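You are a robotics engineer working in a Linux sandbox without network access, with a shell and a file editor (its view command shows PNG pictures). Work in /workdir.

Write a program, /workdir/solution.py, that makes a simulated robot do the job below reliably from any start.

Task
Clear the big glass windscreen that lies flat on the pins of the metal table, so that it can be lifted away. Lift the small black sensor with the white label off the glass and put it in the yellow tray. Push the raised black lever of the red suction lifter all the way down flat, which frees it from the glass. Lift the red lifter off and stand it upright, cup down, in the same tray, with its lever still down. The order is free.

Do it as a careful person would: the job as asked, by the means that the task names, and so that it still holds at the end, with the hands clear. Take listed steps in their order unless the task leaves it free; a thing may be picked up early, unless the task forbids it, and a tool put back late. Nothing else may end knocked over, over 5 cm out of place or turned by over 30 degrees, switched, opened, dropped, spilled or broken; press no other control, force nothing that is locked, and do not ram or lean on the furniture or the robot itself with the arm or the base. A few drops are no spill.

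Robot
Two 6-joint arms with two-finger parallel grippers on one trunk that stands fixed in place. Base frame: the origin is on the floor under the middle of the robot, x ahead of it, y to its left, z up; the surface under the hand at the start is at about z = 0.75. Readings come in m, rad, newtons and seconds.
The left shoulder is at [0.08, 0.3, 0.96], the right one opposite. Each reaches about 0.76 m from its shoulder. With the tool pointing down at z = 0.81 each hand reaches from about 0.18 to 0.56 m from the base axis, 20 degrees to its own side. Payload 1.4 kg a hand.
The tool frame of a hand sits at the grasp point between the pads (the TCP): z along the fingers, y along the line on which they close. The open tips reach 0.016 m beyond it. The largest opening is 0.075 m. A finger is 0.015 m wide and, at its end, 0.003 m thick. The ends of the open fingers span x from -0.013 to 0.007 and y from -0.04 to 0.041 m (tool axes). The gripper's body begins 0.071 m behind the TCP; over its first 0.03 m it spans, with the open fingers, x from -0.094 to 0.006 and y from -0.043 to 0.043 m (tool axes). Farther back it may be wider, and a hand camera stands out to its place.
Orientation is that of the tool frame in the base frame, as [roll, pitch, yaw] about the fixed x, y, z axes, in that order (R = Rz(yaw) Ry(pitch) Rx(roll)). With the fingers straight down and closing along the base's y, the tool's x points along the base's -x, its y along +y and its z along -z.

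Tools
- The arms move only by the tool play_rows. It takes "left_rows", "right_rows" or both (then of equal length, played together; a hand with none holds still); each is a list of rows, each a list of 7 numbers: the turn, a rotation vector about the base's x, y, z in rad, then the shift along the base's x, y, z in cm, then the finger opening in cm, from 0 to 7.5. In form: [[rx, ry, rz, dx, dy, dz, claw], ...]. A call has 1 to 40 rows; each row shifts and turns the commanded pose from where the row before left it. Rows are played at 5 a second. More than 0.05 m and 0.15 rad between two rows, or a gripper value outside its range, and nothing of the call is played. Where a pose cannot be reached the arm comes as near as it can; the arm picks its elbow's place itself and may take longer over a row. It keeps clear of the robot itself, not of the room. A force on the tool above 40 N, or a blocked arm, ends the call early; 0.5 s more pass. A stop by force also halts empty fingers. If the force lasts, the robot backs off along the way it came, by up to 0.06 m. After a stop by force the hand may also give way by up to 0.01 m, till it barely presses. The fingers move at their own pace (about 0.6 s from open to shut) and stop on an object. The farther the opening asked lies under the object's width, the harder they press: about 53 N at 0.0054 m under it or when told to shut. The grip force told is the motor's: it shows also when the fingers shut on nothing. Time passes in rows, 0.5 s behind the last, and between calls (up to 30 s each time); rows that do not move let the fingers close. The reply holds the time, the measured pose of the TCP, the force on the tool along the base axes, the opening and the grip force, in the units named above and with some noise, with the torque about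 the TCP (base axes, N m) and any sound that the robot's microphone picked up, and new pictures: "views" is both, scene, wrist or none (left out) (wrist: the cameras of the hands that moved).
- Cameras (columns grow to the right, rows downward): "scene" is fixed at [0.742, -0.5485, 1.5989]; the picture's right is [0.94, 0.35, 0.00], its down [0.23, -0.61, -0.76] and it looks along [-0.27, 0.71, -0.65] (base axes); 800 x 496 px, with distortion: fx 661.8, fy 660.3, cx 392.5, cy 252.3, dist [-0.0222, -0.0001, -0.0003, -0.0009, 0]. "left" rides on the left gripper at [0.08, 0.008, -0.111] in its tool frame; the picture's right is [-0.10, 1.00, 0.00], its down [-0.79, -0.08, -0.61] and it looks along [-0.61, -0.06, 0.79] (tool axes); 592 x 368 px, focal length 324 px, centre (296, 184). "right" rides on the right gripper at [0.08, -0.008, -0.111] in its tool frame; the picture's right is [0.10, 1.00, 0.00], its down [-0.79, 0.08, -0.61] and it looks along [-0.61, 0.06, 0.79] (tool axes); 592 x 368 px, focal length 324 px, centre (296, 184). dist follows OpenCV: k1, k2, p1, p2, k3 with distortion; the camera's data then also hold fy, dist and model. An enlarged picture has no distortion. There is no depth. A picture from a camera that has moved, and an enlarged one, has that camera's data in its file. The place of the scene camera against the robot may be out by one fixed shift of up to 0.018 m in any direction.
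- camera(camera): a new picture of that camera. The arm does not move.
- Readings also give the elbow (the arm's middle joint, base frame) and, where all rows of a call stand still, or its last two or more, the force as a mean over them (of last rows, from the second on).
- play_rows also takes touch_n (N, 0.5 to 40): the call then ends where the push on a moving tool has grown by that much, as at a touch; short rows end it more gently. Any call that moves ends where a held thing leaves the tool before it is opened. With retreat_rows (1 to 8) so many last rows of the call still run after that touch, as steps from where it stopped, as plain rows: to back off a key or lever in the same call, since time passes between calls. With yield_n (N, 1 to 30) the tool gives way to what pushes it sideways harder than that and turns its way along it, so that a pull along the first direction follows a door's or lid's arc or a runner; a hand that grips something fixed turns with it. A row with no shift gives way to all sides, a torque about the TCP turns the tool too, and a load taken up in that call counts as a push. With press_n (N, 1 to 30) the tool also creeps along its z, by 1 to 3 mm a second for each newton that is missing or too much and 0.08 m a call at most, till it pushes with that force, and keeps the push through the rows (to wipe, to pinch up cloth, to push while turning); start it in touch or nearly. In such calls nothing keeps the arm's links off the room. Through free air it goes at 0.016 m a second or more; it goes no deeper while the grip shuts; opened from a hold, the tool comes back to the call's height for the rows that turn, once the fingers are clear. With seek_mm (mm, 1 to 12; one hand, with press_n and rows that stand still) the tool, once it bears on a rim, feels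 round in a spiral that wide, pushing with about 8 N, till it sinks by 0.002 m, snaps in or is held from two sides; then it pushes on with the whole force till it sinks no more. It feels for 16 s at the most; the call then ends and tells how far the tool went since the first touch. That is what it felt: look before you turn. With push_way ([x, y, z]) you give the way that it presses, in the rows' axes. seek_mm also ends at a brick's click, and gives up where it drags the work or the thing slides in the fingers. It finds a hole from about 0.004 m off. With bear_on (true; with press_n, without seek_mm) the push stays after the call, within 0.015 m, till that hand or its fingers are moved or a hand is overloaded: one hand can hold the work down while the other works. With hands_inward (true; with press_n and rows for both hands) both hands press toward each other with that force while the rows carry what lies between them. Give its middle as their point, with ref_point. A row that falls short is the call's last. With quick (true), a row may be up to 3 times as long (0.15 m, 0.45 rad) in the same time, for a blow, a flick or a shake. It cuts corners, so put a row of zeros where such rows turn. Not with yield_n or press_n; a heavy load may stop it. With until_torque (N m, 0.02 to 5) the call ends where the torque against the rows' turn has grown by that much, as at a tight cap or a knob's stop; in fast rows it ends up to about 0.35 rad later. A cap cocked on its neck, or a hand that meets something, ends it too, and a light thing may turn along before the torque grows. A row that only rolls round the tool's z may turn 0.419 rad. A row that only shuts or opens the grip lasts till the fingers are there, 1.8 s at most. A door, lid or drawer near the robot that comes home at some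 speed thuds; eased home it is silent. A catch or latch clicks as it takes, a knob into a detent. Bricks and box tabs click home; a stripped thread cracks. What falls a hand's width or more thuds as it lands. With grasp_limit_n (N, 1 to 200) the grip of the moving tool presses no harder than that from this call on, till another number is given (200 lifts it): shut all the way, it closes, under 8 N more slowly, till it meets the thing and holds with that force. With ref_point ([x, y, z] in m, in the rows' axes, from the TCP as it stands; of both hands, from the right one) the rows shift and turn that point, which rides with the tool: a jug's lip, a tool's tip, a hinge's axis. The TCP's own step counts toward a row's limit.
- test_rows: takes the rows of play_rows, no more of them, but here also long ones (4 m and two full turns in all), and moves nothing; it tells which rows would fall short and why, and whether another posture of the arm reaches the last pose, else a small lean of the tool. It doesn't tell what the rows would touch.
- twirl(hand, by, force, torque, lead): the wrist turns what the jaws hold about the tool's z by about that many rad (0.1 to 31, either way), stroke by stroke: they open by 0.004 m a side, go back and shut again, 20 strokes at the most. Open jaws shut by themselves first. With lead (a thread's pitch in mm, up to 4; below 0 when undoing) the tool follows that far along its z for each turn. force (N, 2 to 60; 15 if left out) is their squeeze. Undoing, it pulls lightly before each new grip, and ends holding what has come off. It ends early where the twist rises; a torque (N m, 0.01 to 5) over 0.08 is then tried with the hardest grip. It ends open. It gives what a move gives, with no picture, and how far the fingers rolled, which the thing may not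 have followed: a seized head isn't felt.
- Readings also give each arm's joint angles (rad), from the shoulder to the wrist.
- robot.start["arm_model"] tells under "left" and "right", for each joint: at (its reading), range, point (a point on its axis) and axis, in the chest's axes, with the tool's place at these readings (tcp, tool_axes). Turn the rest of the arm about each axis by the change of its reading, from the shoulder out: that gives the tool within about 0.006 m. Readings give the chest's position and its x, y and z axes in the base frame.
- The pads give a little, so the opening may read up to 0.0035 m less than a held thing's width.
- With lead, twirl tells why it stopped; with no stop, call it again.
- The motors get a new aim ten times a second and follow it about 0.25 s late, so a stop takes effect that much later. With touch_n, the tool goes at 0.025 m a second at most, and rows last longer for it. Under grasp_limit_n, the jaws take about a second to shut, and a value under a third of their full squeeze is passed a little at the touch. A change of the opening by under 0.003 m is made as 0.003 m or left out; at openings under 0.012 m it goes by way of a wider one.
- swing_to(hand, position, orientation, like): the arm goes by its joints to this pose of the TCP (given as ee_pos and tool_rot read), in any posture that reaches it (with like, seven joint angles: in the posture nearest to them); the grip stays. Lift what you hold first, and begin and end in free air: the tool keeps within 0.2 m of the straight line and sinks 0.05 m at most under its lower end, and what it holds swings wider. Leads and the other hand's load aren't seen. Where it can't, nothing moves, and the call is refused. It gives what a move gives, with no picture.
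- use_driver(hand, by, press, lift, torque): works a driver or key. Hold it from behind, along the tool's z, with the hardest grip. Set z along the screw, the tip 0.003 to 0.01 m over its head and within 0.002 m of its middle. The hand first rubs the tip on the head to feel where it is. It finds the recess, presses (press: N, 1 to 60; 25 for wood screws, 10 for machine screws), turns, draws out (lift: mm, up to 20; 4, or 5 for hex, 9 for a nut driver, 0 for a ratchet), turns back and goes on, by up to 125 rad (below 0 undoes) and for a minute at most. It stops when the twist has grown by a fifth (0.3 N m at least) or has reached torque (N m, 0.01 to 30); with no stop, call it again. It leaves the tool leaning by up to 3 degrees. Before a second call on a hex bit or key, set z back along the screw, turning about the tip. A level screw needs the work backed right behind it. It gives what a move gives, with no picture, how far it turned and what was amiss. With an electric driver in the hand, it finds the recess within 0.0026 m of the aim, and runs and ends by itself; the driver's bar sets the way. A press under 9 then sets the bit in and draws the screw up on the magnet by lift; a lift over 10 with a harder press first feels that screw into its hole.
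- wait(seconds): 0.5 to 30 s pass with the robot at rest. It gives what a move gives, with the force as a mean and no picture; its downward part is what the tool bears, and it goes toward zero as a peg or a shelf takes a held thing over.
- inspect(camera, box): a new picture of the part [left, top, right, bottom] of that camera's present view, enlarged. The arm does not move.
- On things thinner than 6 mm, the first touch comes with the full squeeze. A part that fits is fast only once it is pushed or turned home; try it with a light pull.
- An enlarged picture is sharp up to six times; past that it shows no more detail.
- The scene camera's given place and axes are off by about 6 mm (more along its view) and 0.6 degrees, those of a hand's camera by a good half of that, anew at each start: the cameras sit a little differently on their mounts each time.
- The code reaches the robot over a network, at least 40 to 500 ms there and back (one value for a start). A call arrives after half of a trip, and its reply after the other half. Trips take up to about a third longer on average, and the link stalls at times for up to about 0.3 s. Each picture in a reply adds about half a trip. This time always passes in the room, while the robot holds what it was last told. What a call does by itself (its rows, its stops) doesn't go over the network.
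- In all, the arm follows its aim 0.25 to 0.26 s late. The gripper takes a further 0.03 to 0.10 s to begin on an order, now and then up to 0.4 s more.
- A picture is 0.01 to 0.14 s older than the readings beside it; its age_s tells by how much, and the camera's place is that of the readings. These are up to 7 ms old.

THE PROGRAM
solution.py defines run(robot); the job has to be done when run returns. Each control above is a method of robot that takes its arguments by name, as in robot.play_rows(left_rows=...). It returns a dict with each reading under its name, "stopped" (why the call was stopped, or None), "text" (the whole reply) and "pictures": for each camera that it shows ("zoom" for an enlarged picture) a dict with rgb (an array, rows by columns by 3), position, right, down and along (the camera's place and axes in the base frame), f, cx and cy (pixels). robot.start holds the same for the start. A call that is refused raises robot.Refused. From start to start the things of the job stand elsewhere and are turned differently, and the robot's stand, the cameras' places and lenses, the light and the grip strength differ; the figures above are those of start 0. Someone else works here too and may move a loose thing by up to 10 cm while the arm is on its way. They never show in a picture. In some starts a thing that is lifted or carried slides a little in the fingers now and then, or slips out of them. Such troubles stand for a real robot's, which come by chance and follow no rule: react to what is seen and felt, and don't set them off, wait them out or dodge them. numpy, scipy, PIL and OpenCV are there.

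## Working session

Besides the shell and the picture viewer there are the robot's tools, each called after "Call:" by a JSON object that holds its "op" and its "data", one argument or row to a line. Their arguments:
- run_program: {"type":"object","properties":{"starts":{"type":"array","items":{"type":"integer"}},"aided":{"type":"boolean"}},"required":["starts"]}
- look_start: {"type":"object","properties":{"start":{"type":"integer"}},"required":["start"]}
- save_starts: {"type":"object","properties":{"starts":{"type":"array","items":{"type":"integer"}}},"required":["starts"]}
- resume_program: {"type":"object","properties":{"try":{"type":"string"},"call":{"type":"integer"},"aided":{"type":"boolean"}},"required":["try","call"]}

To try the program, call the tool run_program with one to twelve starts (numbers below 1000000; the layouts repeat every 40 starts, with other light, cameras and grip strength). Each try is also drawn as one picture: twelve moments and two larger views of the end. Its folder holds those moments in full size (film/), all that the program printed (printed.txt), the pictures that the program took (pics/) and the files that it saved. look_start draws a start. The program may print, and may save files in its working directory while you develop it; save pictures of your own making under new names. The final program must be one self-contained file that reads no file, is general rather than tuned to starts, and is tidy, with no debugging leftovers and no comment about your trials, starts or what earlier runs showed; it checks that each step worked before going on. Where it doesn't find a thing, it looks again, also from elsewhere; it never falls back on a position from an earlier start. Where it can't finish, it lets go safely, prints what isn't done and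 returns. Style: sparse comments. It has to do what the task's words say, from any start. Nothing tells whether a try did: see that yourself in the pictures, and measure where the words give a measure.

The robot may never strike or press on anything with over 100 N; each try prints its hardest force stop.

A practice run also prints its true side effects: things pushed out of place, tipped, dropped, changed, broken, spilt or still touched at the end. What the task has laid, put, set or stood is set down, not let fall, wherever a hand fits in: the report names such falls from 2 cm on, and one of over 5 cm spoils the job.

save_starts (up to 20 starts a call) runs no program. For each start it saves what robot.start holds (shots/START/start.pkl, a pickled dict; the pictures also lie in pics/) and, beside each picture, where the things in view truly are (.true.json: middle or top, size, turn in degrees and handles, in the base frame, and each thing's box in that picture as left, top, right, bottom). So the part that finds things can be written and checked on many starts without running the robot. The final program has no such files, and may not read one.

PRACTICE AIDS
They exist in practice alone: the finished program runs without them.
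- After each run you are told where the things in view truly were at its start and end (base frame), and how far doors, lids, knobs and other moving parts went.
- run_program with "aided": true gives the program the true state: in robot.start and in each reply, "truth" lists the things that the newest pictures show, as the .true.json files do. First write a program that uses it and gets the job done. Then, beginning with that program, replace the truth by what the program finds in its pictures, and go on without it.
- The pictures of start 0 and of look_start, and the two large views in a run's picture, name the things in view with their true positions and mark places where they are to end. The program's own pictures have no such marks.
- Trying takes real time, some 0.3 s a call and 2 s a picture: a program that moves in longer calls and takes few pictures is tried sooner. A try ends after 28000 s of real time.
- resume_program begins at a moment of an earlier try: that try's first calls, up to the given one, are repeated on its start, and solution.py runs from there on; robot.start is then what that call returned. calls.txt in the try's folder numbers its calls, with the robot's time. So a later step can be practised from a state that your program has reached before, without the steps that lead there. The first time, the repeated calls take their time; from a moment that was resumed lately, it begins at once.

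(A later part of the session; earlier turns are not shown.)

View /workdir/dev/sheet0.png

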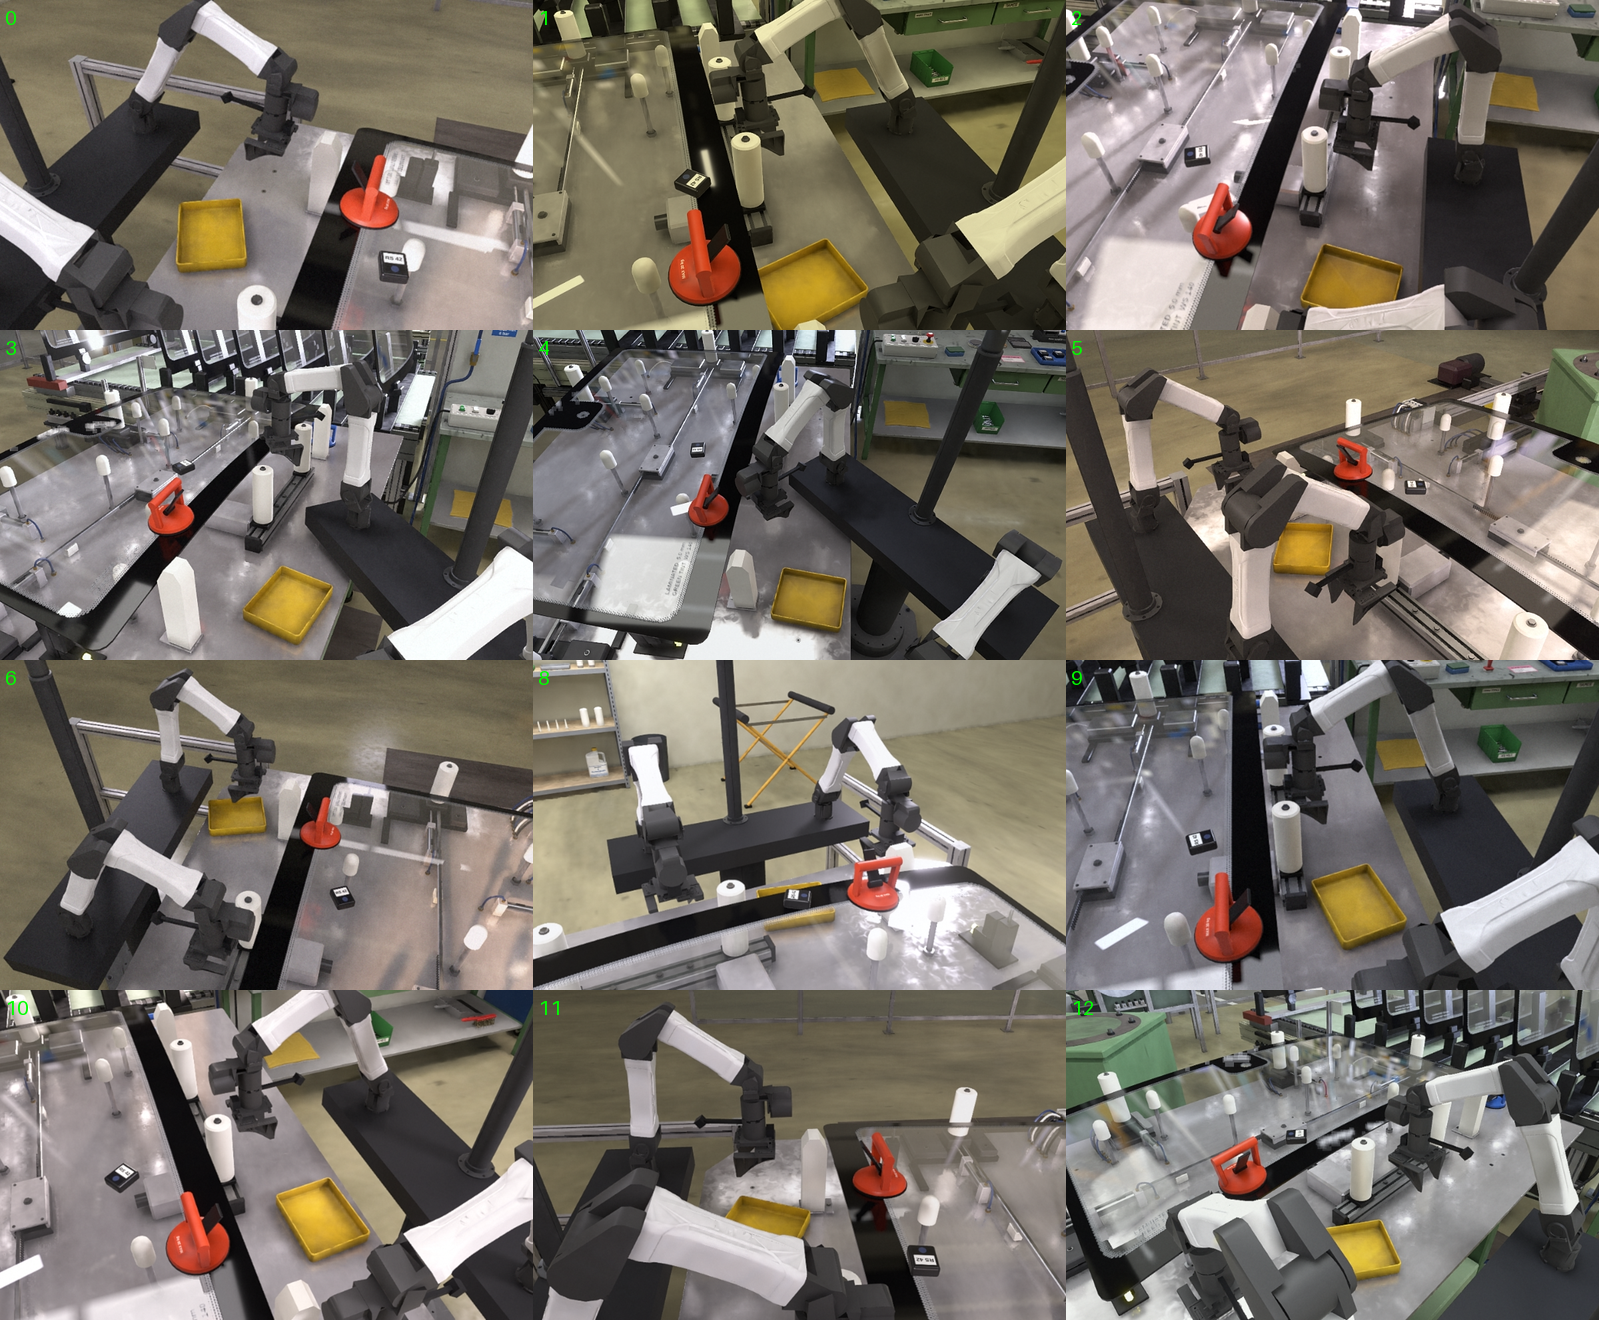

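View /workdir/dev/sheet1.png

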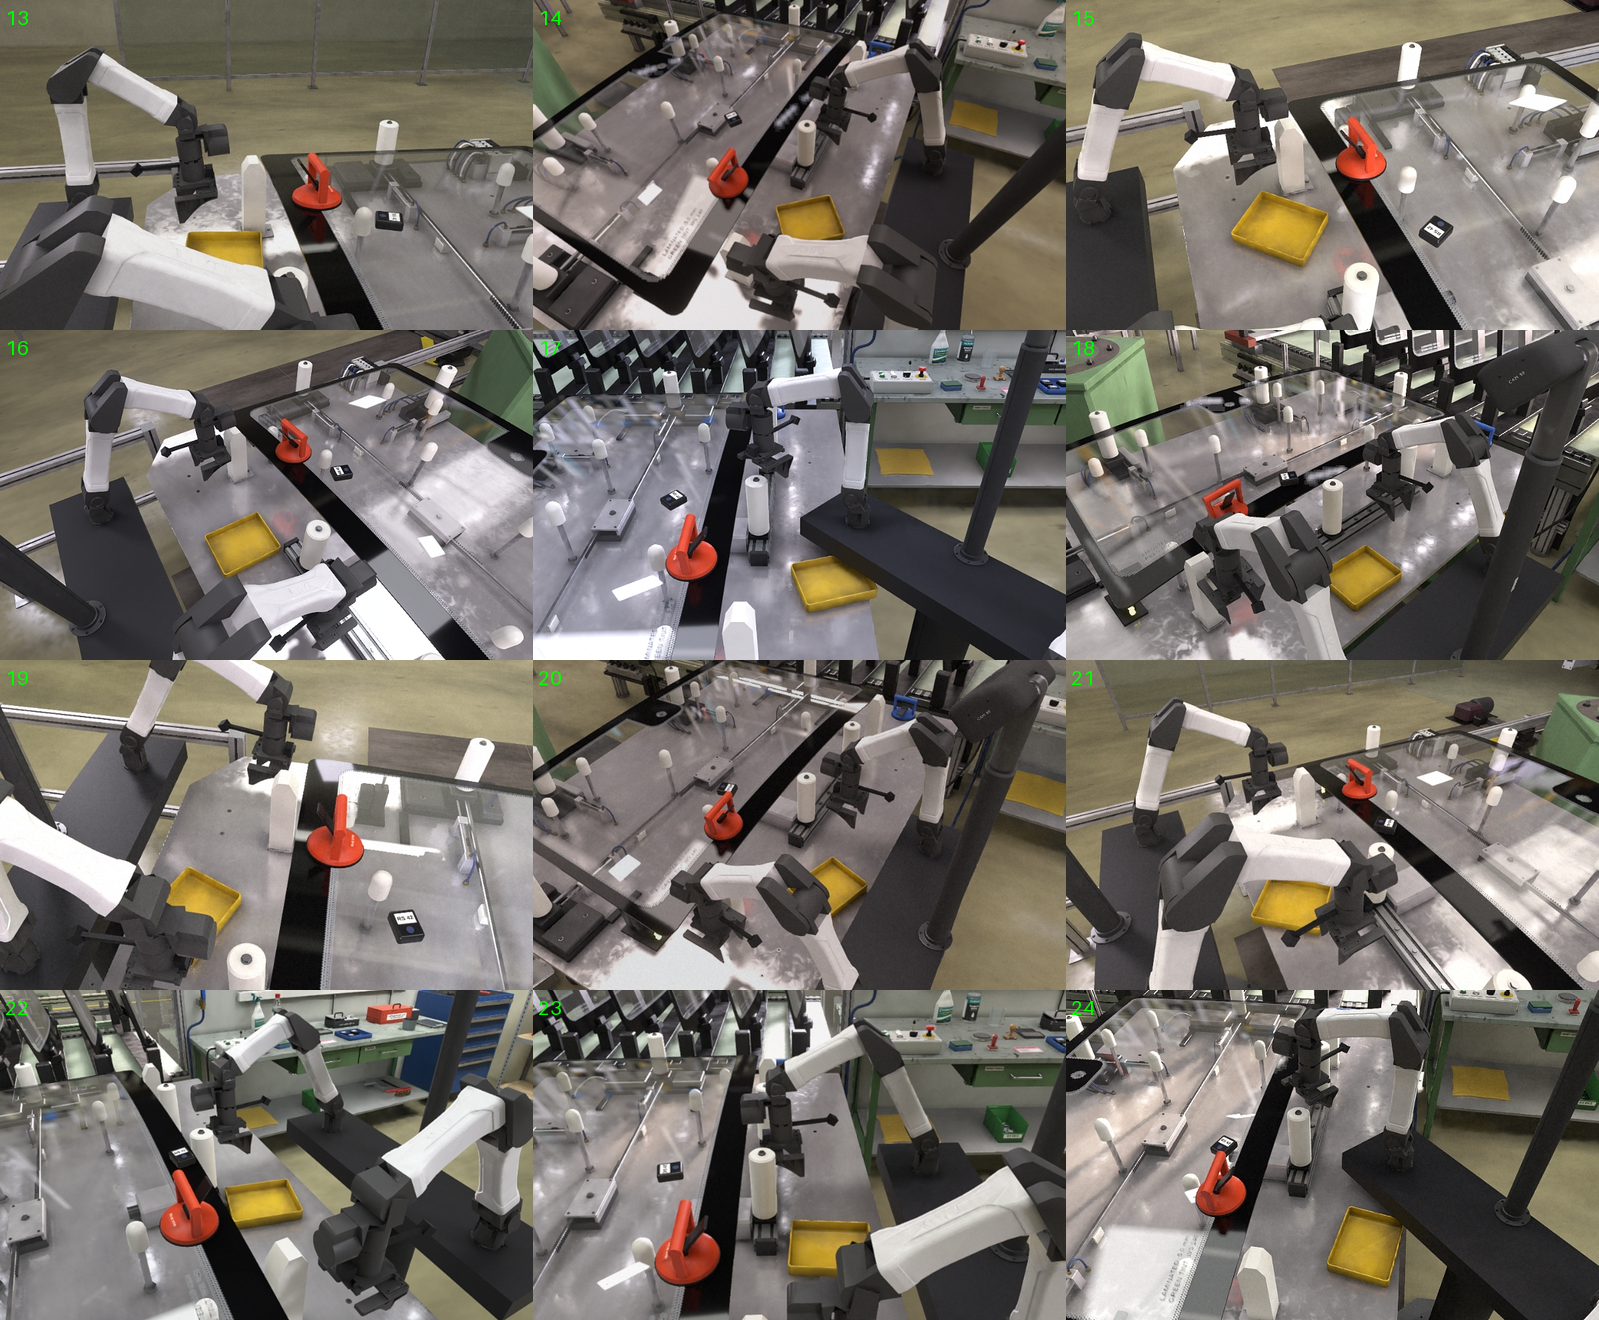

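View /workdir/dev/sheet2.png

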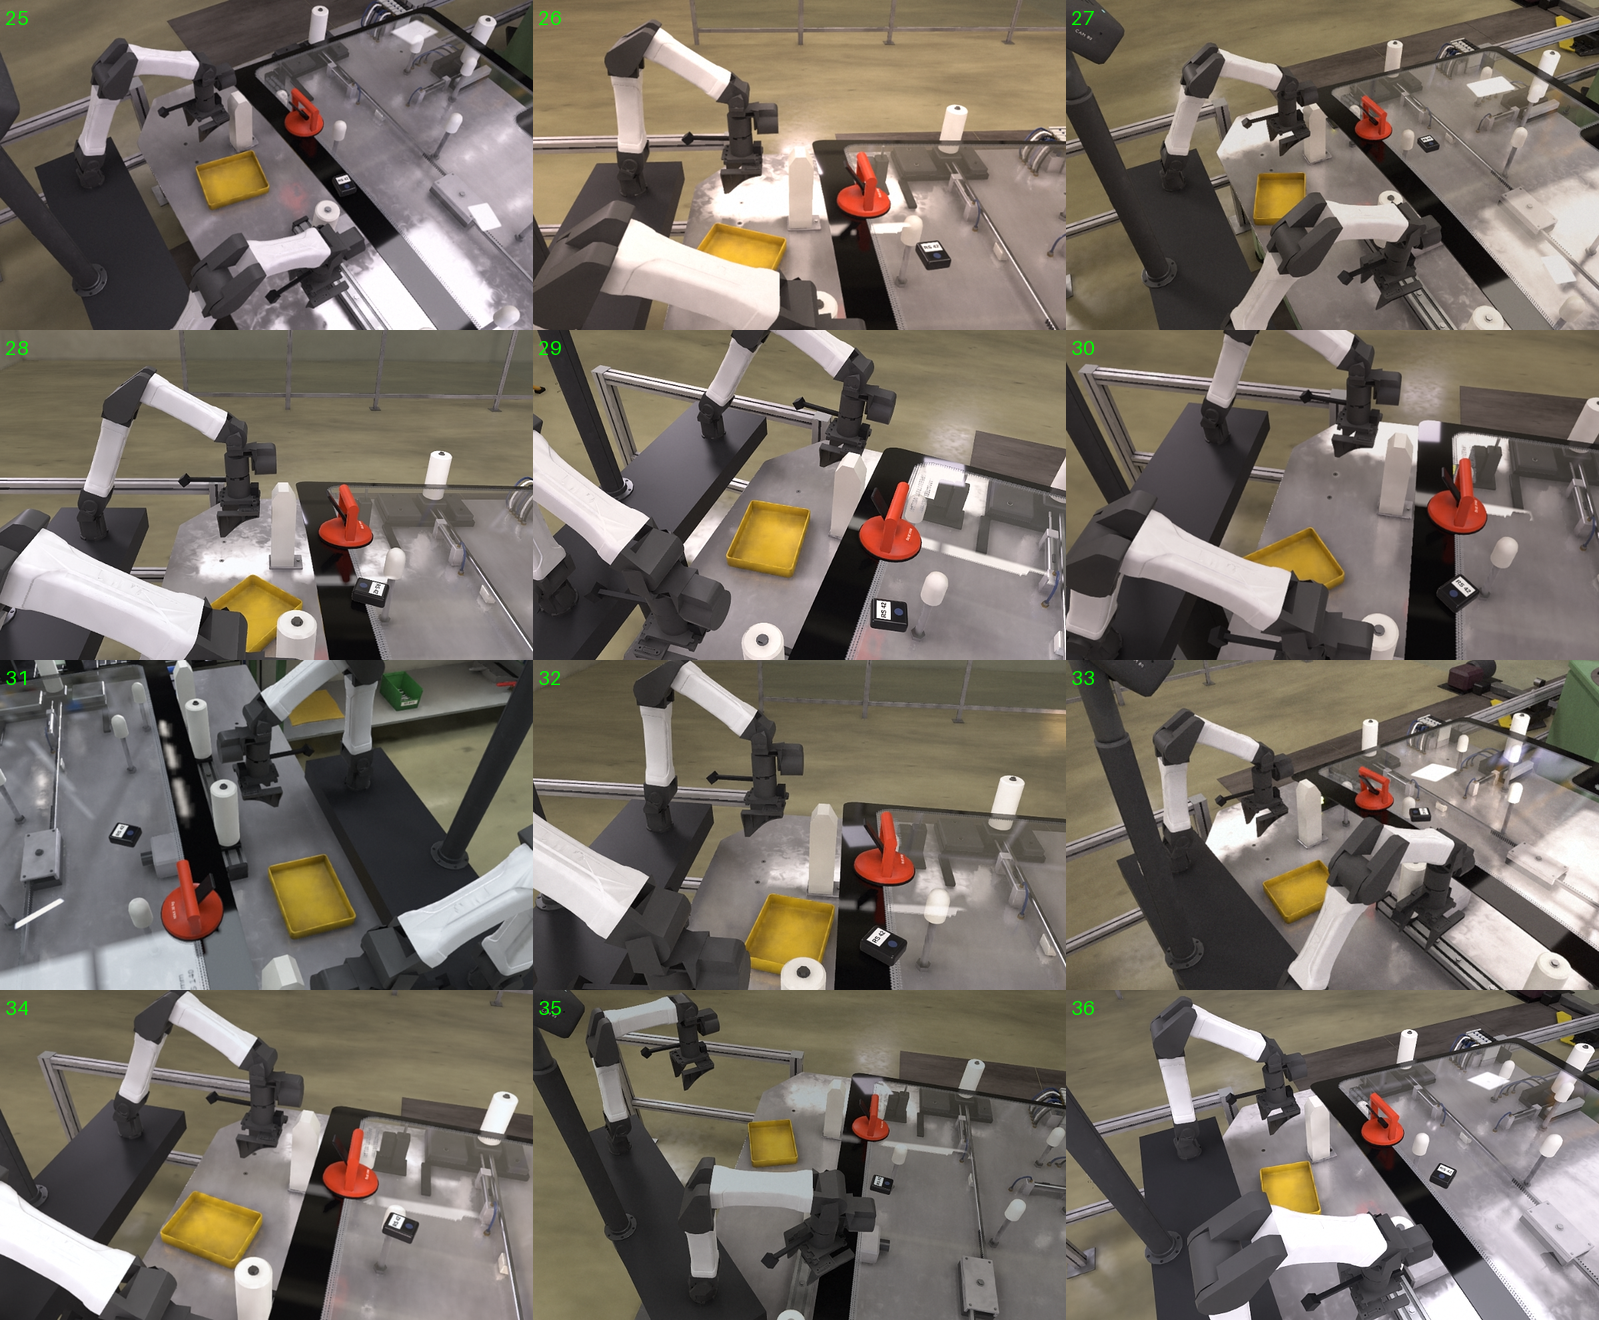

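```bash
cd /workdir; cat > dev/kin.py <<'E'
import numpy as np
from scipy.spatial.transform import Rotation as Rot
J=[0,1,3,4,5,6]
def rv(v): return Rot.from_rotvec(v).as_matrix()
def rot_axis(a,t):
    x,y,z=a; c,s=np.cos(t),np.sin(t); C=1-c
    return np.array([[c+x*x*C,x*y*C-z*s,x*z*C+y*s],[y*x*C+z*s,c+y*y*C,y*z*C-x*s],[z*x*C-y*s,z*y*C+x*s,c+z*z*C]])
class Kin:
    def __init__(s,start,side):
        m=start['arm_model'][side]; c=np.array(start['chest position'])
        s.at=np.array(m['at'])[J]; s.lim=np.array(m['range'])[J]
        s.pt=np.array(m['point'])[J]+c; s.ax=np.array(m['axis'])[J]; s.ax/=np.linalg.norm(s.ax,axis=1)[:,None]
        s.tcp=np.array(m['tcp'])+c; s.R=Rot.from_matrix(np.array(m['tool_axes']).T).as_matrix()
    def fk(s,q):
        R=np.eye(3); t=np.zeros(3); P=[];A=[]
        for p,a,d in zip(s.pt,s.ax,q-s.at):
            P.append(R@p+t); A.append(R@a)
            r=rot_axis(a,d); t=t+R@(p-r@p); R=R@r
        return R@s.tcp+t,R@s.R,np.array(P),np.array(A)
    def ik(s,p,R,q=None,it=60):
        q=s.at.copy() if q is None else q.copy()
        for i in range(it):
            x,M,P,A=s.fk(q)
            e=np.r_[p-x,0.2*Rot.from_matrix(R@M.T).as_rotvec()]
            if np.linalg.norm(e)<1e-4: break
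            Jm=np.vstack([np.cross(A,x-P).T,0.2*A.T])
            dq=Jm.T@np.linalg.solve(Jm@Jm.T+1e-4*np.eye(6),e)
            dq*=min(1,0.4/np.abs(dq).max())
            lo=s.lim[:,0].copy(); lo[2]=0.26
            q=np.clip(q+dq,lo,s.lim[:,1])
        return q,np.linalg.norm(e)
def tool_R(az,lean,roll=0):
    R0=np.diag([-1.,1,-1])
    return rot_axis([0,0,1],az)@rot_axis([0,1,0],-lean)@R0@rot_axis([0,0,1],roll)
E
cat > dev/t1.py <<'E'
import pickle,sys; sys.path.insert(0,'dev')
from kin import *
np.set_printoptions(precision=3,suppress=True,linewidth=200)
d=pickle.load(open('shots/0/start.pkl','rb'))
K=Kin(d,'left')
p,R,_,_=K.fk(K.at); print(p,R, Rot.from_euler('xyz',d['left_tool_rot']).as_matrix())
for z in (0.77,0.84,0.98,1.045,1.1,1.2):
  for roll in (0,90):
    s=''
    for lean in range(0,100,10):
        ok=[]
        q=None
        for r in np.arange(0.1,0.8,0.01):
            q,e=K.ik(np.array([0.08+r,0.3,z]),tool_R(0,np.radians(lean),np.radians(roll)))
            if e<0.002: ok.append(r)
        s+=f' {lean}:{min(ok):.2f}-{max(ok):.2f}' if ok else f' {lean}:none'
    print(z,roll,s)
E
python3 dev/t1.py
```

```text
[0.397 0.298 0.884] [[-1.     0.01   0.005]
 [ 0.01   1.    -0.006]
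 [-0.005 -0.006 -1.   ]] [[-1.     0.011  0.005]
 [ 0.011  1.    -0.008]
 [-0.005 -0.008 -1.   ]]
0.77 0  0:0.10-0.47 10:0.10-0.51 20:0.11-0.55 30:0.16-0.59 40:0.21-0.63 50:0.24-0.67 60:0.28-0.70 70:0.38-0.72 80:0.48-0.73 90:0.56-0.73
0.77 90  0:0.10-0.51 10:0.11-0.55 20:0.15-0.59 30:0.20-0.63 40:0.24-0.66 50:0.26-0.69 60:0.10-0.71 70:0.10-0.72 80:0.10-0.72 90:0.10-0.71
0.84 0  0:0.10-0.45 10:0.10-0.49 20:0.10-0.54 30:0.10-0.58 40:0.10-0.62 50:0.21-0.66 60:0.27-0.70 70:0.30-0.72 80:0.41-0.74 90:0.52-0.75
0.84 90  0:0.10-0.50 10:0.10-0.54 20:0.10-0.58 30:0.10-0.62 40:0.20-0.66 50:0.26-0.69 60:0.29-0.72 70:0.10-0.73 80:0.10-0.74 90:0.10-0.74
0.98 0  0:0.10-0.36 10:0.10-0.43 20:0.10-0.48 30:0.10-0.53 40:0.10-0.58 50:0.10-0.62 60:0.11-0.67 70:0.16-0.70 80:0.20-0.73 90:0.30-0.75
0.98 90  0:0.10-0.40 10:0.10-0.48 20:0.10-0.53 30:0.10-0.58 40:0.10-0.62 50:0.11-0.66 60:0.13-0.70 70:0.14-0.73 80:0.14-0.74 90:0.33-0.75
1.045 0  0:none 10:0.12-0.35 20:0.10-0.43 30:0.10-0.49 40:0.10-0.54 50:0.10-0.59 60:0.10-0.64 70:0.10-0.68 80:0.16-0.71 90:0.20-0.74
1.045 90  0:none 10:0.14-0.40 20:0.11-0.48 30:0.10-0.54 40:0.11-0.59 50:0.12-0.63 60:0.13-0.68 70:0.14-0.71 80:0.15-0.73 90:0.21-0.74
1.1 0  0:none 10:none 20:0.17-0.34 30:0.10-0.44 40:0.10-0.49 50:0.10-0.55 60:0.10-0.60 70:0.10-0.65 80:0.10-0.69 90:0.16-0.72
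1.1 90  0:none 10:none 20:0.18-0.41 30:0.13-0.49 40:0.12-0.55 50:0.13-0.60 60:0.14-0.65 70:0.15-0.69 80:0.15-0.71 90:0.16-0.73
1.2 0  0:none 10:none 20:none 30:none 40:0.21-0.35 50:0.11-0.44 60:0.10-0.51 70:0.10-0.57 80:0.10-0.63 90:0.10-0.67
1.2 90  0:none 10:none 20:none 30:none 40:0.19-0.44 50:0.15-0.51 60:0.15-0.57 70:0.10-0.62 80:0.15-0.66 90:0.15-0.69
```

```bash
cd /workdir; cat > dev/common.py <<'E'
import pickle
np.set_printoptions(precision=4,suppress=True,linewidth=200)
LOG=[]
def pose(r,s): return np.array(r[s+'_ee_pos']),Rot.from_euler('xyz',r[s+'_tool_rot']).as_matrix()
class H:
    def __init__(s,robot,side):
        s.r=robot; s.side=side; s.last=robot.start; s.p,s.R=pose(robot.start,side); s.claw=min(7.5,100*robot.start[side+'_gripper_width'])
    def go(s,p=None,R=None,claw=None,step=0.03,turn=0.1,still=1,**kw):
        p=s.p if p is None else np.array(p); R=s.R if R is None else R
        if claw is not None: s.claw=claw
        w=Rot.from_matrix(R@s.R.T).as_rotvec(); d=p-s.p
        n=max(1,int(np.ceil(max(np.linalg.norm(d)/step,np.linalg.norm(w)/turn))))
        rows=[[*(w/n),*(100*d/n),s.claw]]*n+[[0]*6+[s.claw]]*still
        rows=[[float(x) for x in r] for r in rows]
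        for i in range(0,len(rows),40):
            r=s.r.play_rows(**{s.side+'_rows':rows[i:i+40]},**kw)
            LOG.append(r)
            if r['stopped']: break
        s.p,s.R=p,R; s.last=r
        a,M=pose(r,s.side)
        print(s.side,'t',r['time_s'],'cmd',p,'err',a-p,'rerr',np.degrees(Rot.from_matrix(M@R.T).as_rotvec()).round(1),'F',r[s.side+'_force'],'w',r[s.side+'_gripper_width'],'stop',r['stopped'])
        return r
def snap(robot,c):
    r=robot.camera(camera=c); LOG.append(r); return r
def zoom(robot,c,p,half,pic):
    d=np.array(p)-pic['position']; z=d@pic['along']; u=pic['cx']+pic['f']*(d@pic['right'])/z; v=pic['cy']+pic['f']*(d@pic['down'])/z
    h=half*pic['f']/z; Hh,W=pic['rgb'].shape[:2]
    r=robot.inspect(camera=c,box=[int(max(0,u-h*1.6)),int(max(0,v-h)),int(min(W,u+h*1.6)),int(min(Hh,v+h))]); LOG.append(r); return r
def save(robot): pickle.dump([robot.start]+LOG,open('log.pkl','wb'))
E
cat > dev/e1.py <<'E'
def run(robot):
    L=H(robot,'left'); Rr=H(robot,'right')
    sc=robot.start['pictures']['scene']
    r=zoom(robot,'scene',[0.72,0.106,1.0],0.07,sc); print(r['text']); print({k:(v if k!='rgb' else v.shape) for k,v in r['pictures']['zoom'].items()})
    zoom(robot,'scene',[0.784,-0.043,0.98],0.05,sc)
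    zoom(robot,'scene',[0.40,0.3,0.97],0.13,sc)
    D=np.radians
    L.go([0.38,0.3,1.0],tool_R(0,D(5)))
    r=L.go([0.42,0.28,1.12],tool_R(D(-10),D(45)),views='both'); print(r['text'])
    Rr.go([0.38,-0.3,1.0],tool_R(0,D(5)))
    Rr.go([0.42,-0.28,1.12],tool_R(D(10),D(45)),views='wrist')
    L.go([0.58,0.15,1.12],tool_R(D(-17),D(50)),views='both')
    L.go([0.62,0.13,1.09],tool_R(D(-17),D(60)),views='wrist')
    L.go([0.62,0.13,1.12],tool_R(D(-17),D(60),D(90)),views='both')
    L.go([0.62,0.13,1.12],tool_R(D(-17),D(60),D(0)))
    L.go([0.62,0.13,1.12],tool_R(D(-17),D(60),D(-90)),views='both')
    zoom(robot,'scene',[0.58,0.14,1.14],0.13,sc)
    save(robot)
E
cat dev/kin.py dev/common.py dev/e1.py > solution.py
```

```text
(no output)
```

Call:
{"op": "run_program", "data": {
  "starts": [0],
  "aided": true
}}

```text
start 0: the program ran to its end; ended at 24 s after 13 calls; force stops 0; side effects: none; picture: runs/004_start0/film.png
truly, at the start (base frame, m): rain sensor middle [0.784, -0.043, 0.98], turned 12.0 degrees; kit tray top [0.369, 0.077, 0.754], turned -63.0 degrees; red lifter lever middle [0.704, 0.106, 1.014], turned to 51.9 degrees (shut 0.0, open 52.0); suction lifter middle [0.72, 0.106, 1.005], turned -90.0 degrees; near stop roller middle [0.594, -0.19, 0.901], turned to 0.0 degrees (shut 0.0, open 360.0); kit tray middle [0.369, 0.077, 0.767], turned -63.0 degrees; far stop roller middle [0.594, -0.56, 0.901], turned to 0.0 degrees (shut 0.0, open 360.0)
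truly, at the end (base frame, m): rain sensor middle [0.784, -0.043, 0.98], turned 12.0 degrees; kit tray top [0.369, 0.077, 0.754], turned -63.0 degrees; red lifter lever middle [0.704, 0.106, 1.014], turned to 51.9 degrees (shut 0.0, open 52.0); suction lifter middle [0.72, 0.106, 1.005], turned -90.0 degrees; near stop roller middle [0.594, -0.19, 0.901], turned to 0.0 degrees (shut 0.0, open 360.0); glass feeler middle [0.84, 0.42, 0.88], slid to 0.0108 (shut 0.0, open 0.025); kit tray middle [0.369, 0.077, 0.767], turned -63.0 degrees
truly, parts that move: red lifter lever turns from 0 (shut) to 52 (open) degrees: 51.9 at the start, 51.9 to 51.9 on the way, 51.9 at the end; near stop roller turns from 0 (shut) to 360 (open) degrees: 0 at the start, 0 to 0 on the way, 0 at the end; far stop roller turns from 0 (shut) to 360 (open) degrees: 0 at the start, 0 to 0 on the way, 0 at the end; glass feeler slides from 0 (shut) to 25 (open) mm: 10.8 at the start, 10.8 to 10.8 on the way, 10.8 at the end
4.59 times; it has an f, cx and cy of its own
{'position': array([ 0.742 , -0.5485,  1.5989]), 'right': array([0.9366, 0.3505, 0.    ]), 'down': array([ 0.228 , -0.6092, -0.7595]), 'along': array([-0.2662,  0.7113, -0.6505]), 'f': 3040.9, 'cx': -338.0, 'cy': 70.4, 'age_s': 0.094, 'rgb': (499, 800, 3)}
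left t 1.8 cmd [0.38 0.3  1.  ] err [-0.0017 -0.0007 -0.0057] rerr [-0.1  1.1 -0.2] F [-2.4, 0.8, -2.7] w 0.0749 stop None
left t 4.2 cmd [0.42 0.28 1.12] err [-0.0013  0.     -0.001 ] rerr [-0.1  0.5  0.5] F [4.1, 0.3, 2.5] w 0.0749 stop None
time_s: 4.2
left_ee_pos: [0.4187, 0.28, 1.119]
left_tool_rot: [-3.138, 0.777, 2.978]
left_force: [4.1, 0.3, 2.5]
left_ft_torque: [-0.01, 0.05, 0.07]
left_gripper_width: 0.0749
left_grasp_force: 0.0
left_joint angles: [0.021, -0.11, 0.0, 1.517, 0.963, 1.466, -0.103]
left_elbow: [0.0511, 0.3, 1.2221]
right_ee_pos: [0.3941, -0.3027, 0.8844]
right_tool_rot: [-3.136, -0.012, 3.142]
right_force: [-0.8, 0.2, 0.4]
right_ft_torque: [-0.02, -0.01, -0.03]
right_gripper_width: 0.0749
right_grasp_force: 0.2
right_joint angles: [-0.005, 0.468, 0.0, 1.63, 1.056, 1.576, -0.005]
right_elbow: [0.1989, -0.3008, 1.1961]
left joints allow a turn about the tool's z of: [1.92, -2.269]
chest position: [-0.0, 0.0, 0.96]
chest axes: [[1.0, 0.0, 0.0], [0.0, 1.0, 0.0], [0.0, 0.0, 1.0]]
right t 5.8 cmd [ 0.38 -0.3   1.  ] err [-0.0002 -0.0003 -0.0091] rerr [-0.1  0.7  0.1] F [-1.8, -0.8, -2.7] w 0.0749 stop None
right t 8.2 cmd [ 0.42 -0.28  1.12] err [-0.0002 -0.0007 -0.0016] rerr [-0.   0.5 -0.5] F [1.7, 0.2, 0.0] w 0.0749 stop None
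left t 10.4 cmd [0.58 0.15 1.12] err [0.0011 0.0025 0.0134] rerr [-0.3 -1.7 -0. ] F [-11.6, 4.2, -9.6] w 0.0749 stop None
left t 11.6 cmd [0.62 0.13 1.09] err [ 0.0046  0.0009 -0.0011] rerr [0.2 0.2 0.1] F [9.6, -2.8, 6.0] w 0.0749 stop None
left t 15.6 cmd [0.62 0.13 1.12] err [ 0.0034  0.0002 -0.0075] rerr [0.  1.  0.2] F [1.4, -1.1, -1.9] w 0.0749 stop None
left t 19.6 cmd [0.62 0.13 1.12] err [ 0.     -0.0002  0.004 ] rerr [ 0.1 -0.4 -0.1] F [-0.1, -0.8, 1.9] w 0.0749 stop None
left t 23.6 cmd [0.62 0.13 1.12] err [ 0.0018 -0.0014 -0.0085] rerr [ 0.5  1.  -0.2] F [2.6, -0.6, 1.0] w 0.0749 stop None
```

```bash
cd /workdir; ls runs/004_start0 runs/004_start0/pics | tr '\n' ' '; cat runs/004_start0/calls.txt | cut -c1-150; cat > dev/mont.py <<'E'
import sys
from PIL import Image, ImageDraw
out,cols,w=sys.argv[1],int(sys.argv[2]),int(sys.argv[3]); fs=sys.argv[4:]
ims=[Image.open(f).convert('RGB') for f in fs]
ims=[i.resize((w,int(i.height*w/i.width)),Image.LANCZOS) for i in ims]
h=max(i.height for i in ims)
M=Image.new('RGB',(w*cols,h*((len(ims)+cols-1)//cols)))
for k,(i,f) in enumerate(zip(ims,fs)):
    ImageDraw.Draw(i).text((3,3),f.split('/')[-1][:-4],fill=(0,255,0),font_size=14); M.paste(i,(w*(k%cols),h*(k//cols)))
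M.save(out)
E
P=runs/004_start0/pics; python3 dev/mont.py dev/m.png 2 760 $P/*zoom*.png;  python3 dev/mont.py dev/m2.png 3 530 $(ls $P/*left.png | tail -n 5) $(ls $P/*right.png | tail -n 1)
```

```text
runs/004_start0: calls.txt film film.png log.pkl pics printed.txt solution.py  runs/004_start0/pics: 000_left.json 000_left.png 000_right.json 000_right.png 000_scene.json 000_scene.png 001_zoom.json 001_zoom.png 002_zoom.json 002_zoom.png 003_zoom.json 003_zoom.png 005_left.json 005_left.png 005_scene.json 005_scene.png 007_right.json 007_right.png 008_left.json 008_left.png 008_scene.json 008_scene.png 009_left.json 009_left.png 010_left.json 010_left.png 010_scene.json 010_scene.png 012_left.json 012_left.png 012_scene.json 012_scene.png 013_zoom.json 013_zoom.png 1 0.1 s inspect
2 0.1 s inspect
3 0.2 s inspect
4 1.8 s play_rows
5 4.2 s play_rows
6 5.8 s play_rows
7 8.2 s play_rows
8 10.4 s play_rows
9 11.6 s play_rows
10 15.6 s play_rows
11 19.6 s play_rows
12 23.6 s play_rows
13 23.7 s inspect
```

View /workdir/dev/m.png

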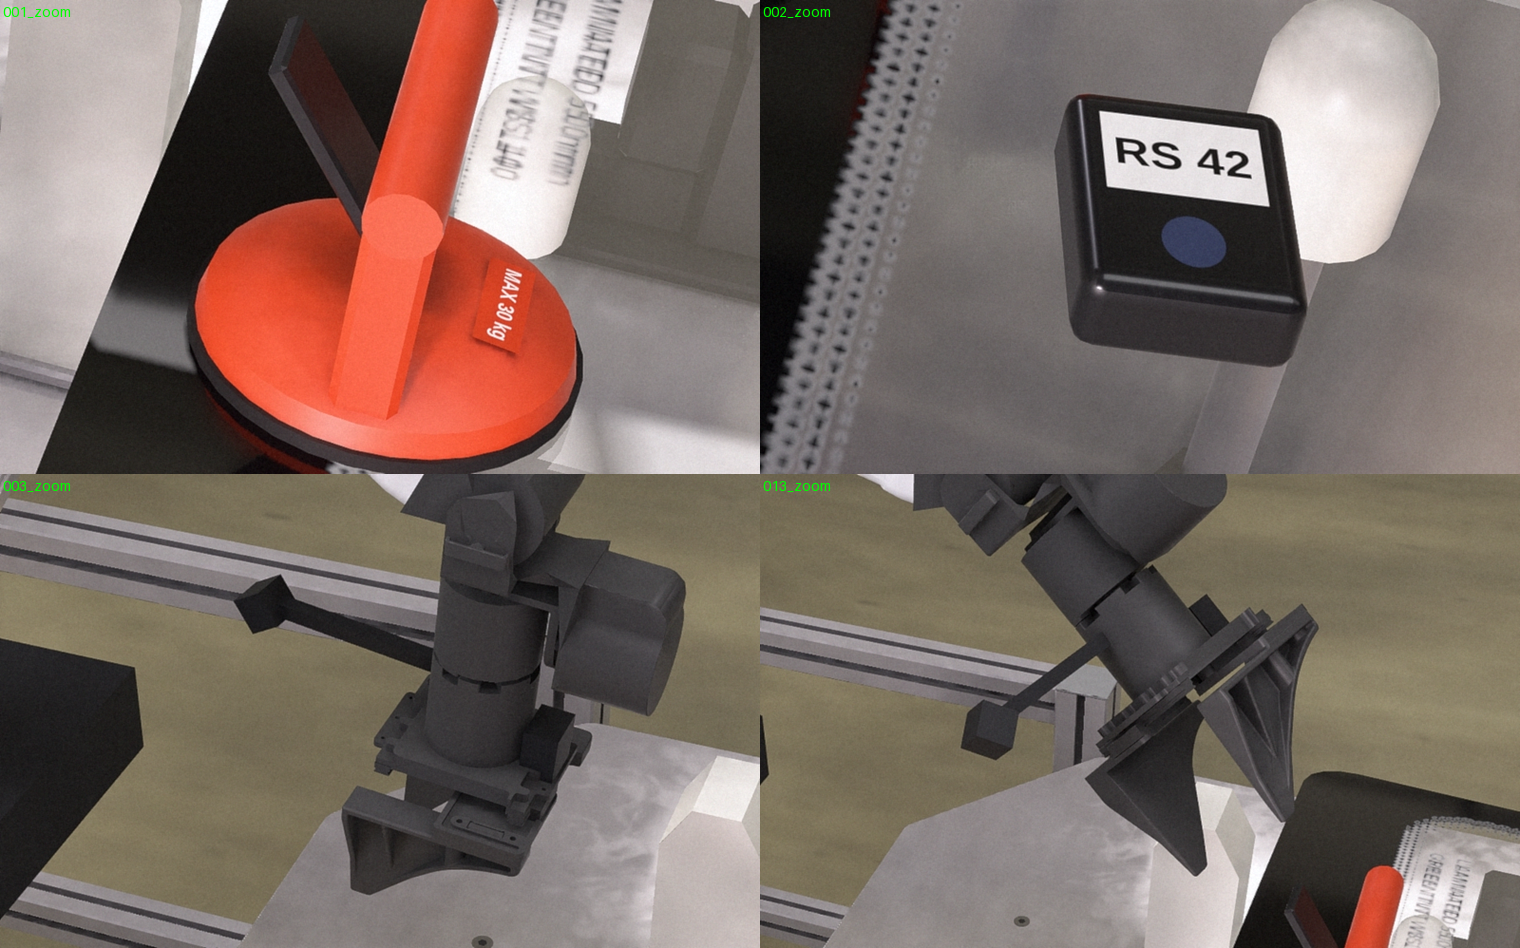

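View /workdir/dev/m2.png

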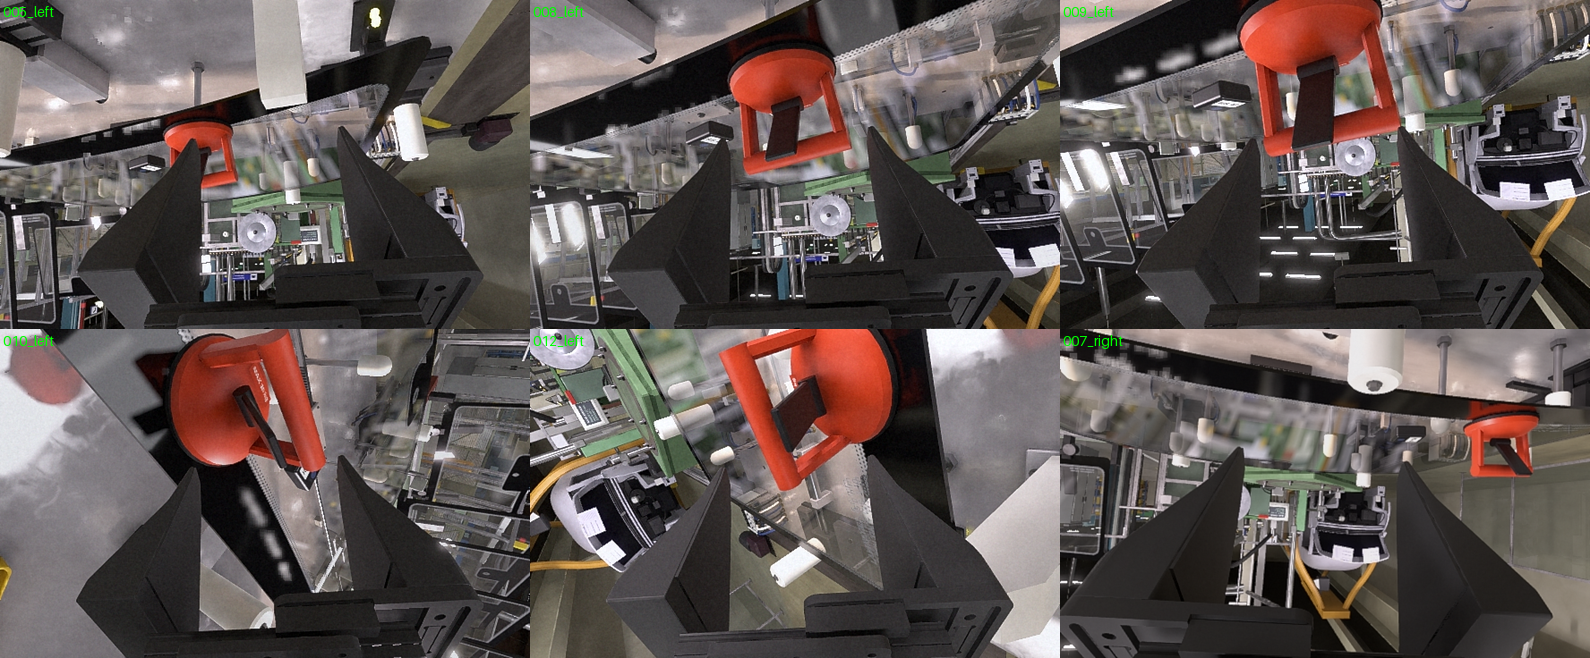

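```bash
cd /workdir; cat > dev/e2.py <<'E'
def run(robot):
    L=H(robot,'left'); Rr=H(robot,'right')
    sc=robot.start['pictures']['scene']
    D=np.radians
    L.go([0.38,0.3,1.0],tool_R(0,D(5)))
    L.go([0.42,0.28,1.12],tool_R(D(-10),D(45)))
    Rr.go([0.38,-0.3,1.0],tool_R(0,D(5)))
    Rr.go([0.42,-0.28,1.12],tool_R(D(10),D(45)))
    Rr.go([0.77,-0.3,1.09],tool_R(0,D(80)))
    r=Rr.go([0.77,-0.3,0.99],touch_n=8,views='both'); print(r['text'])
    zoom(robot,'scene',[0.70,-0.3,1.0],0.13,sc)
    Rr.p,Rr.R=pose(r,'right')
    Rr.go(Rr.p+[0,0,0.05])
    Rr.go([0.5,-0.3,1.15],tool_R(0,D(60)))
    # lever
    L.go([0.62,0.13,1.10],tool_R(D(-17),D(60),D(90)),claw=0)
    L.go([0.675,0.11,1.075],tool_R(D(-17),D(60),D(90)),views='both')
    zoom(robot,'scene',[0.69,0.106,1.03],0.08,sc)
    for p in ([0.67,0.11,1.06],[0.665,0.11,1.05],[0.66,0.108,1.04],[0.655,0.107,1.03],[0.652,0.106,1.02],[0.65,0.105,1.01],[0.65,0.105,1.0],[0.65,0.105,0.99]):
        r=L.go(p,still=2,views='scene'); print([ (t['now']) for t in r['truth'] if 'lever' in t['name']] , [l for l in r['text'].split('\n') if 'sound' in l or 'heard' in l])
    zoom(robot,'scene',[0.69,0.106,1.03],0.08,sc)
    r=L.go([0.62,0.11,1.07],views='both');print(r['truth'])
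    zoom(robot,'scene',[0.69,0.106,1.01],0.08,sc)
    save(robot)
E
cat dev/kin.py dev/common.py dev/e2.py > solution.py
```

```text
(no output)
```

Call:
{"op": "run_program", "data": {
  "starts": [0],
  "aided": true
}}

```text
start 0: the program ran to its end; ended at 35 s after 23 calls; force stops 0; side effects: none; picture: runs/005_start0/film.png
truly, at the start (base frame, m): rain sensor middle [0.784, -0.043, 0.98], turned 12.0 degrees; kit tray top [0.369, 0.077, 0.754], turned -63.0 degrees; red lifter lever middle [0.704, 0.106, 1.014], turned to 51.9 degrees (shut 0.0, open 52.0); suction lifter middle [0.72, 0.106, 1.005], turned -90.0 degrees; near stop roller middle [0.594, -0.19, 0.901], turned to 0.0 degrees (shut 0.0, open 360.0); kit tray middle [0.369, 0.077, 0.767], turned -63.0 degrees; far stop roller middle [0.594, -0.56, 0.901], turned to 0.0 degrees (shut 0.0, open 360.0)
truly, at the end (base frame, m): rain sensor middle [0.784, -0.043, 0.98], turned 12.0 degrees; kit tray top [0.369, 0.077, 0.754], turned -63.0 degrees; red lifter lever middle [0.717, 0.106, 1.014], turned to 52.0 degrees (shut 0.0, open 52.0); suction lifter middle [0.732, 0.104, 1.005], turned -92.0 degrees; near stop roller middle [0.594, -0.19, 0.901], turned to 0.0 degrees (shut 0.0, open 360.0); kit tray middle [0.369, 0.077, 0.767], turned -63.0 degrees; glass feeler middle [0.84, 0.42, 0.88], slid to 0.0108 (shut 0.0, open 0.025)
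truly, parts that move: red lifter lever turns from 0 (shut) to 52 (open) degrees: 51.9 at the start, 51.9 to 52 on the way, 52 at the end; near stop roller turns from 0 (shut) to 360 (open) degrees: 0 at the start, 0 to 0 on the way, 0 at the end; far stop roller turns from 0 (shut) to 360 (open) degrees: 0 at the start, 0 to 0 on the way, 0 at the end; glass feeler slides from 0 (shut) to 25 (open) mm: 10.8 at the start, 10.8 to 10.8 on the way, 10.8 at the end
op None
left t 22.2 cmd [0.62 0.13 1.1 ] err [-0.0037  0.004  -0.0013] rerr [-0.4  0.   1.6] F [-5.0, 3.3, -2.5] w 0.0 stop None
left t 23.6 cmd [0.675 0.11  1.075] err [-0.0058  0.0051  0.0024] rerr [-0.2 -0.   1.7] F [-13.7, 4.7, -4.2] w 0.0 stop None
left t 24.9 cmd [0.67 0.11 1.06] err [-0.0002  0.0029 -0.009 ] rerr [0.3 1.  1.6] F [5.6, -1.5, 1.9] w 0.0 stop None
[52.0] []
left t 26.1 cmd [0.665 0.11  1.05 ] err [ 0.0008  0.0015 -0.0098] rerr [0.2 0.8 1.4] F [3.3, -2.0, -0.3] w 0.0 stop None
[52.0] []
left t 27.3 cmd [0.66  0.108 1.04 ] err [ 0.0008  0.0004 -0.0098] rerr [0.3 0.9 1. ] F [6.2, -2.7, 0.3] w 0.0 stop None
[52.0] []
left t 28.5 cmd [0.655 0.107 1.03 ] err [ 0.0004 -0.0002 -0.0093] rerr [0.2 0.7 0.8] F [5.4, -2.1, 0.9] w 0.0 stop None
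[52.0] []
left t 29.7 cmd [0.652 0.106 1.02 ] err [ 0.0004  0.0006 -0.0095] rerr [0.4 0.8 0.8] F [6.1, -2.5, -0.1] w 0.0 stop None
[52.0] []
left t 30.9 cmd [0.65  0.105 1.01 ] err [ 0.0004  0.0007 -0.0092] rerr [0.3 0.7 0.7] F [5.7, -1.3, 0.3] w 0.0 stop None
[52.0] []
left t 32.1 cmd [0.65  0.105 1.   ] err [ 0.0001  0.0009 -0.004 ] rerr [0.3 0.1 0.9] F [5.0, -2.1, 1.8] w 0.0 stop None
[52.0] []
left t 33.3 cmd [0.65  0.105 0.99 ] err [0.0005 0.0011 0.0052] rerr [ 0.1 -0.7  1.4] F [2.2, -1.4, 2.5] w 0.0 stop None
[52.0] []
left t 34.8 cmd [0.62 0.11 1.07] err [-0.0002  0.0027 -0.0129] rerr [0.6 0.6 1. ] F [-0.5, 0.8, -2.2] w 0.0 stop None
[{'name': 'rain sensor', 'centre': [0.784, -0.043, 0.98], 'size': [0.046, 0.056, 0.022], 'yaw': 12.0, 'tilt': 4, 'foot_top_z': [0.966, 0.993]}, {'name': 'kit tray', 'top': [0.369, 0.077, 0.754], 'size': [0.192, 0.152], 'yaw': -63.0}, {'name': 'red lifter lever', 'centre': [0.717, 0.106, 1.014], 'handles': [[0.695, 0.11, 1.046]], 'moves': 'turns', 'axis': [0.03, 0.99, -0.1], 'pivot': [0.732, 0.103, 0.992], 'now': 52.0, 'shut_open': [0.0, 52.0]}, {'name': 'suction lifter', 'centre': [0.732, 0.104, 1.005], 'size': [0.118, 0.118, 0.097], 'yaw': -92.0, 'tilt': 6, 'foot_top_z': [0.951, 1.059], 'handles': [[0.732, 0.108, 1.042]]}, {'name': 'near stop roller', 'centre': [0.594, -0.19, 0.901], 'moves': 'turns', 'axis': [0.0, 0.0, 1.0], 'pivot': [0.594, -0.19, 0.812], 'now': 0.0, 'shut_open': [0.0, 360.0]}, {'name': 'kit tray', 'centre': [0.369, 0.077, 0.767], 'size': [0.2, 0.16, 0.035], 'yaw': -63.0, 'tilt': 0, 'foot_top_z': [0.75, 0.785]}, {'name': 'glass feeler', 'centre': [0.84, 0.42, 0.88], 'moves': 'slides', 'axis': [0.0, 0.0, -1.0], 'now': 0.0108, 'shut_open': [0.0, 0.025]}]
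```

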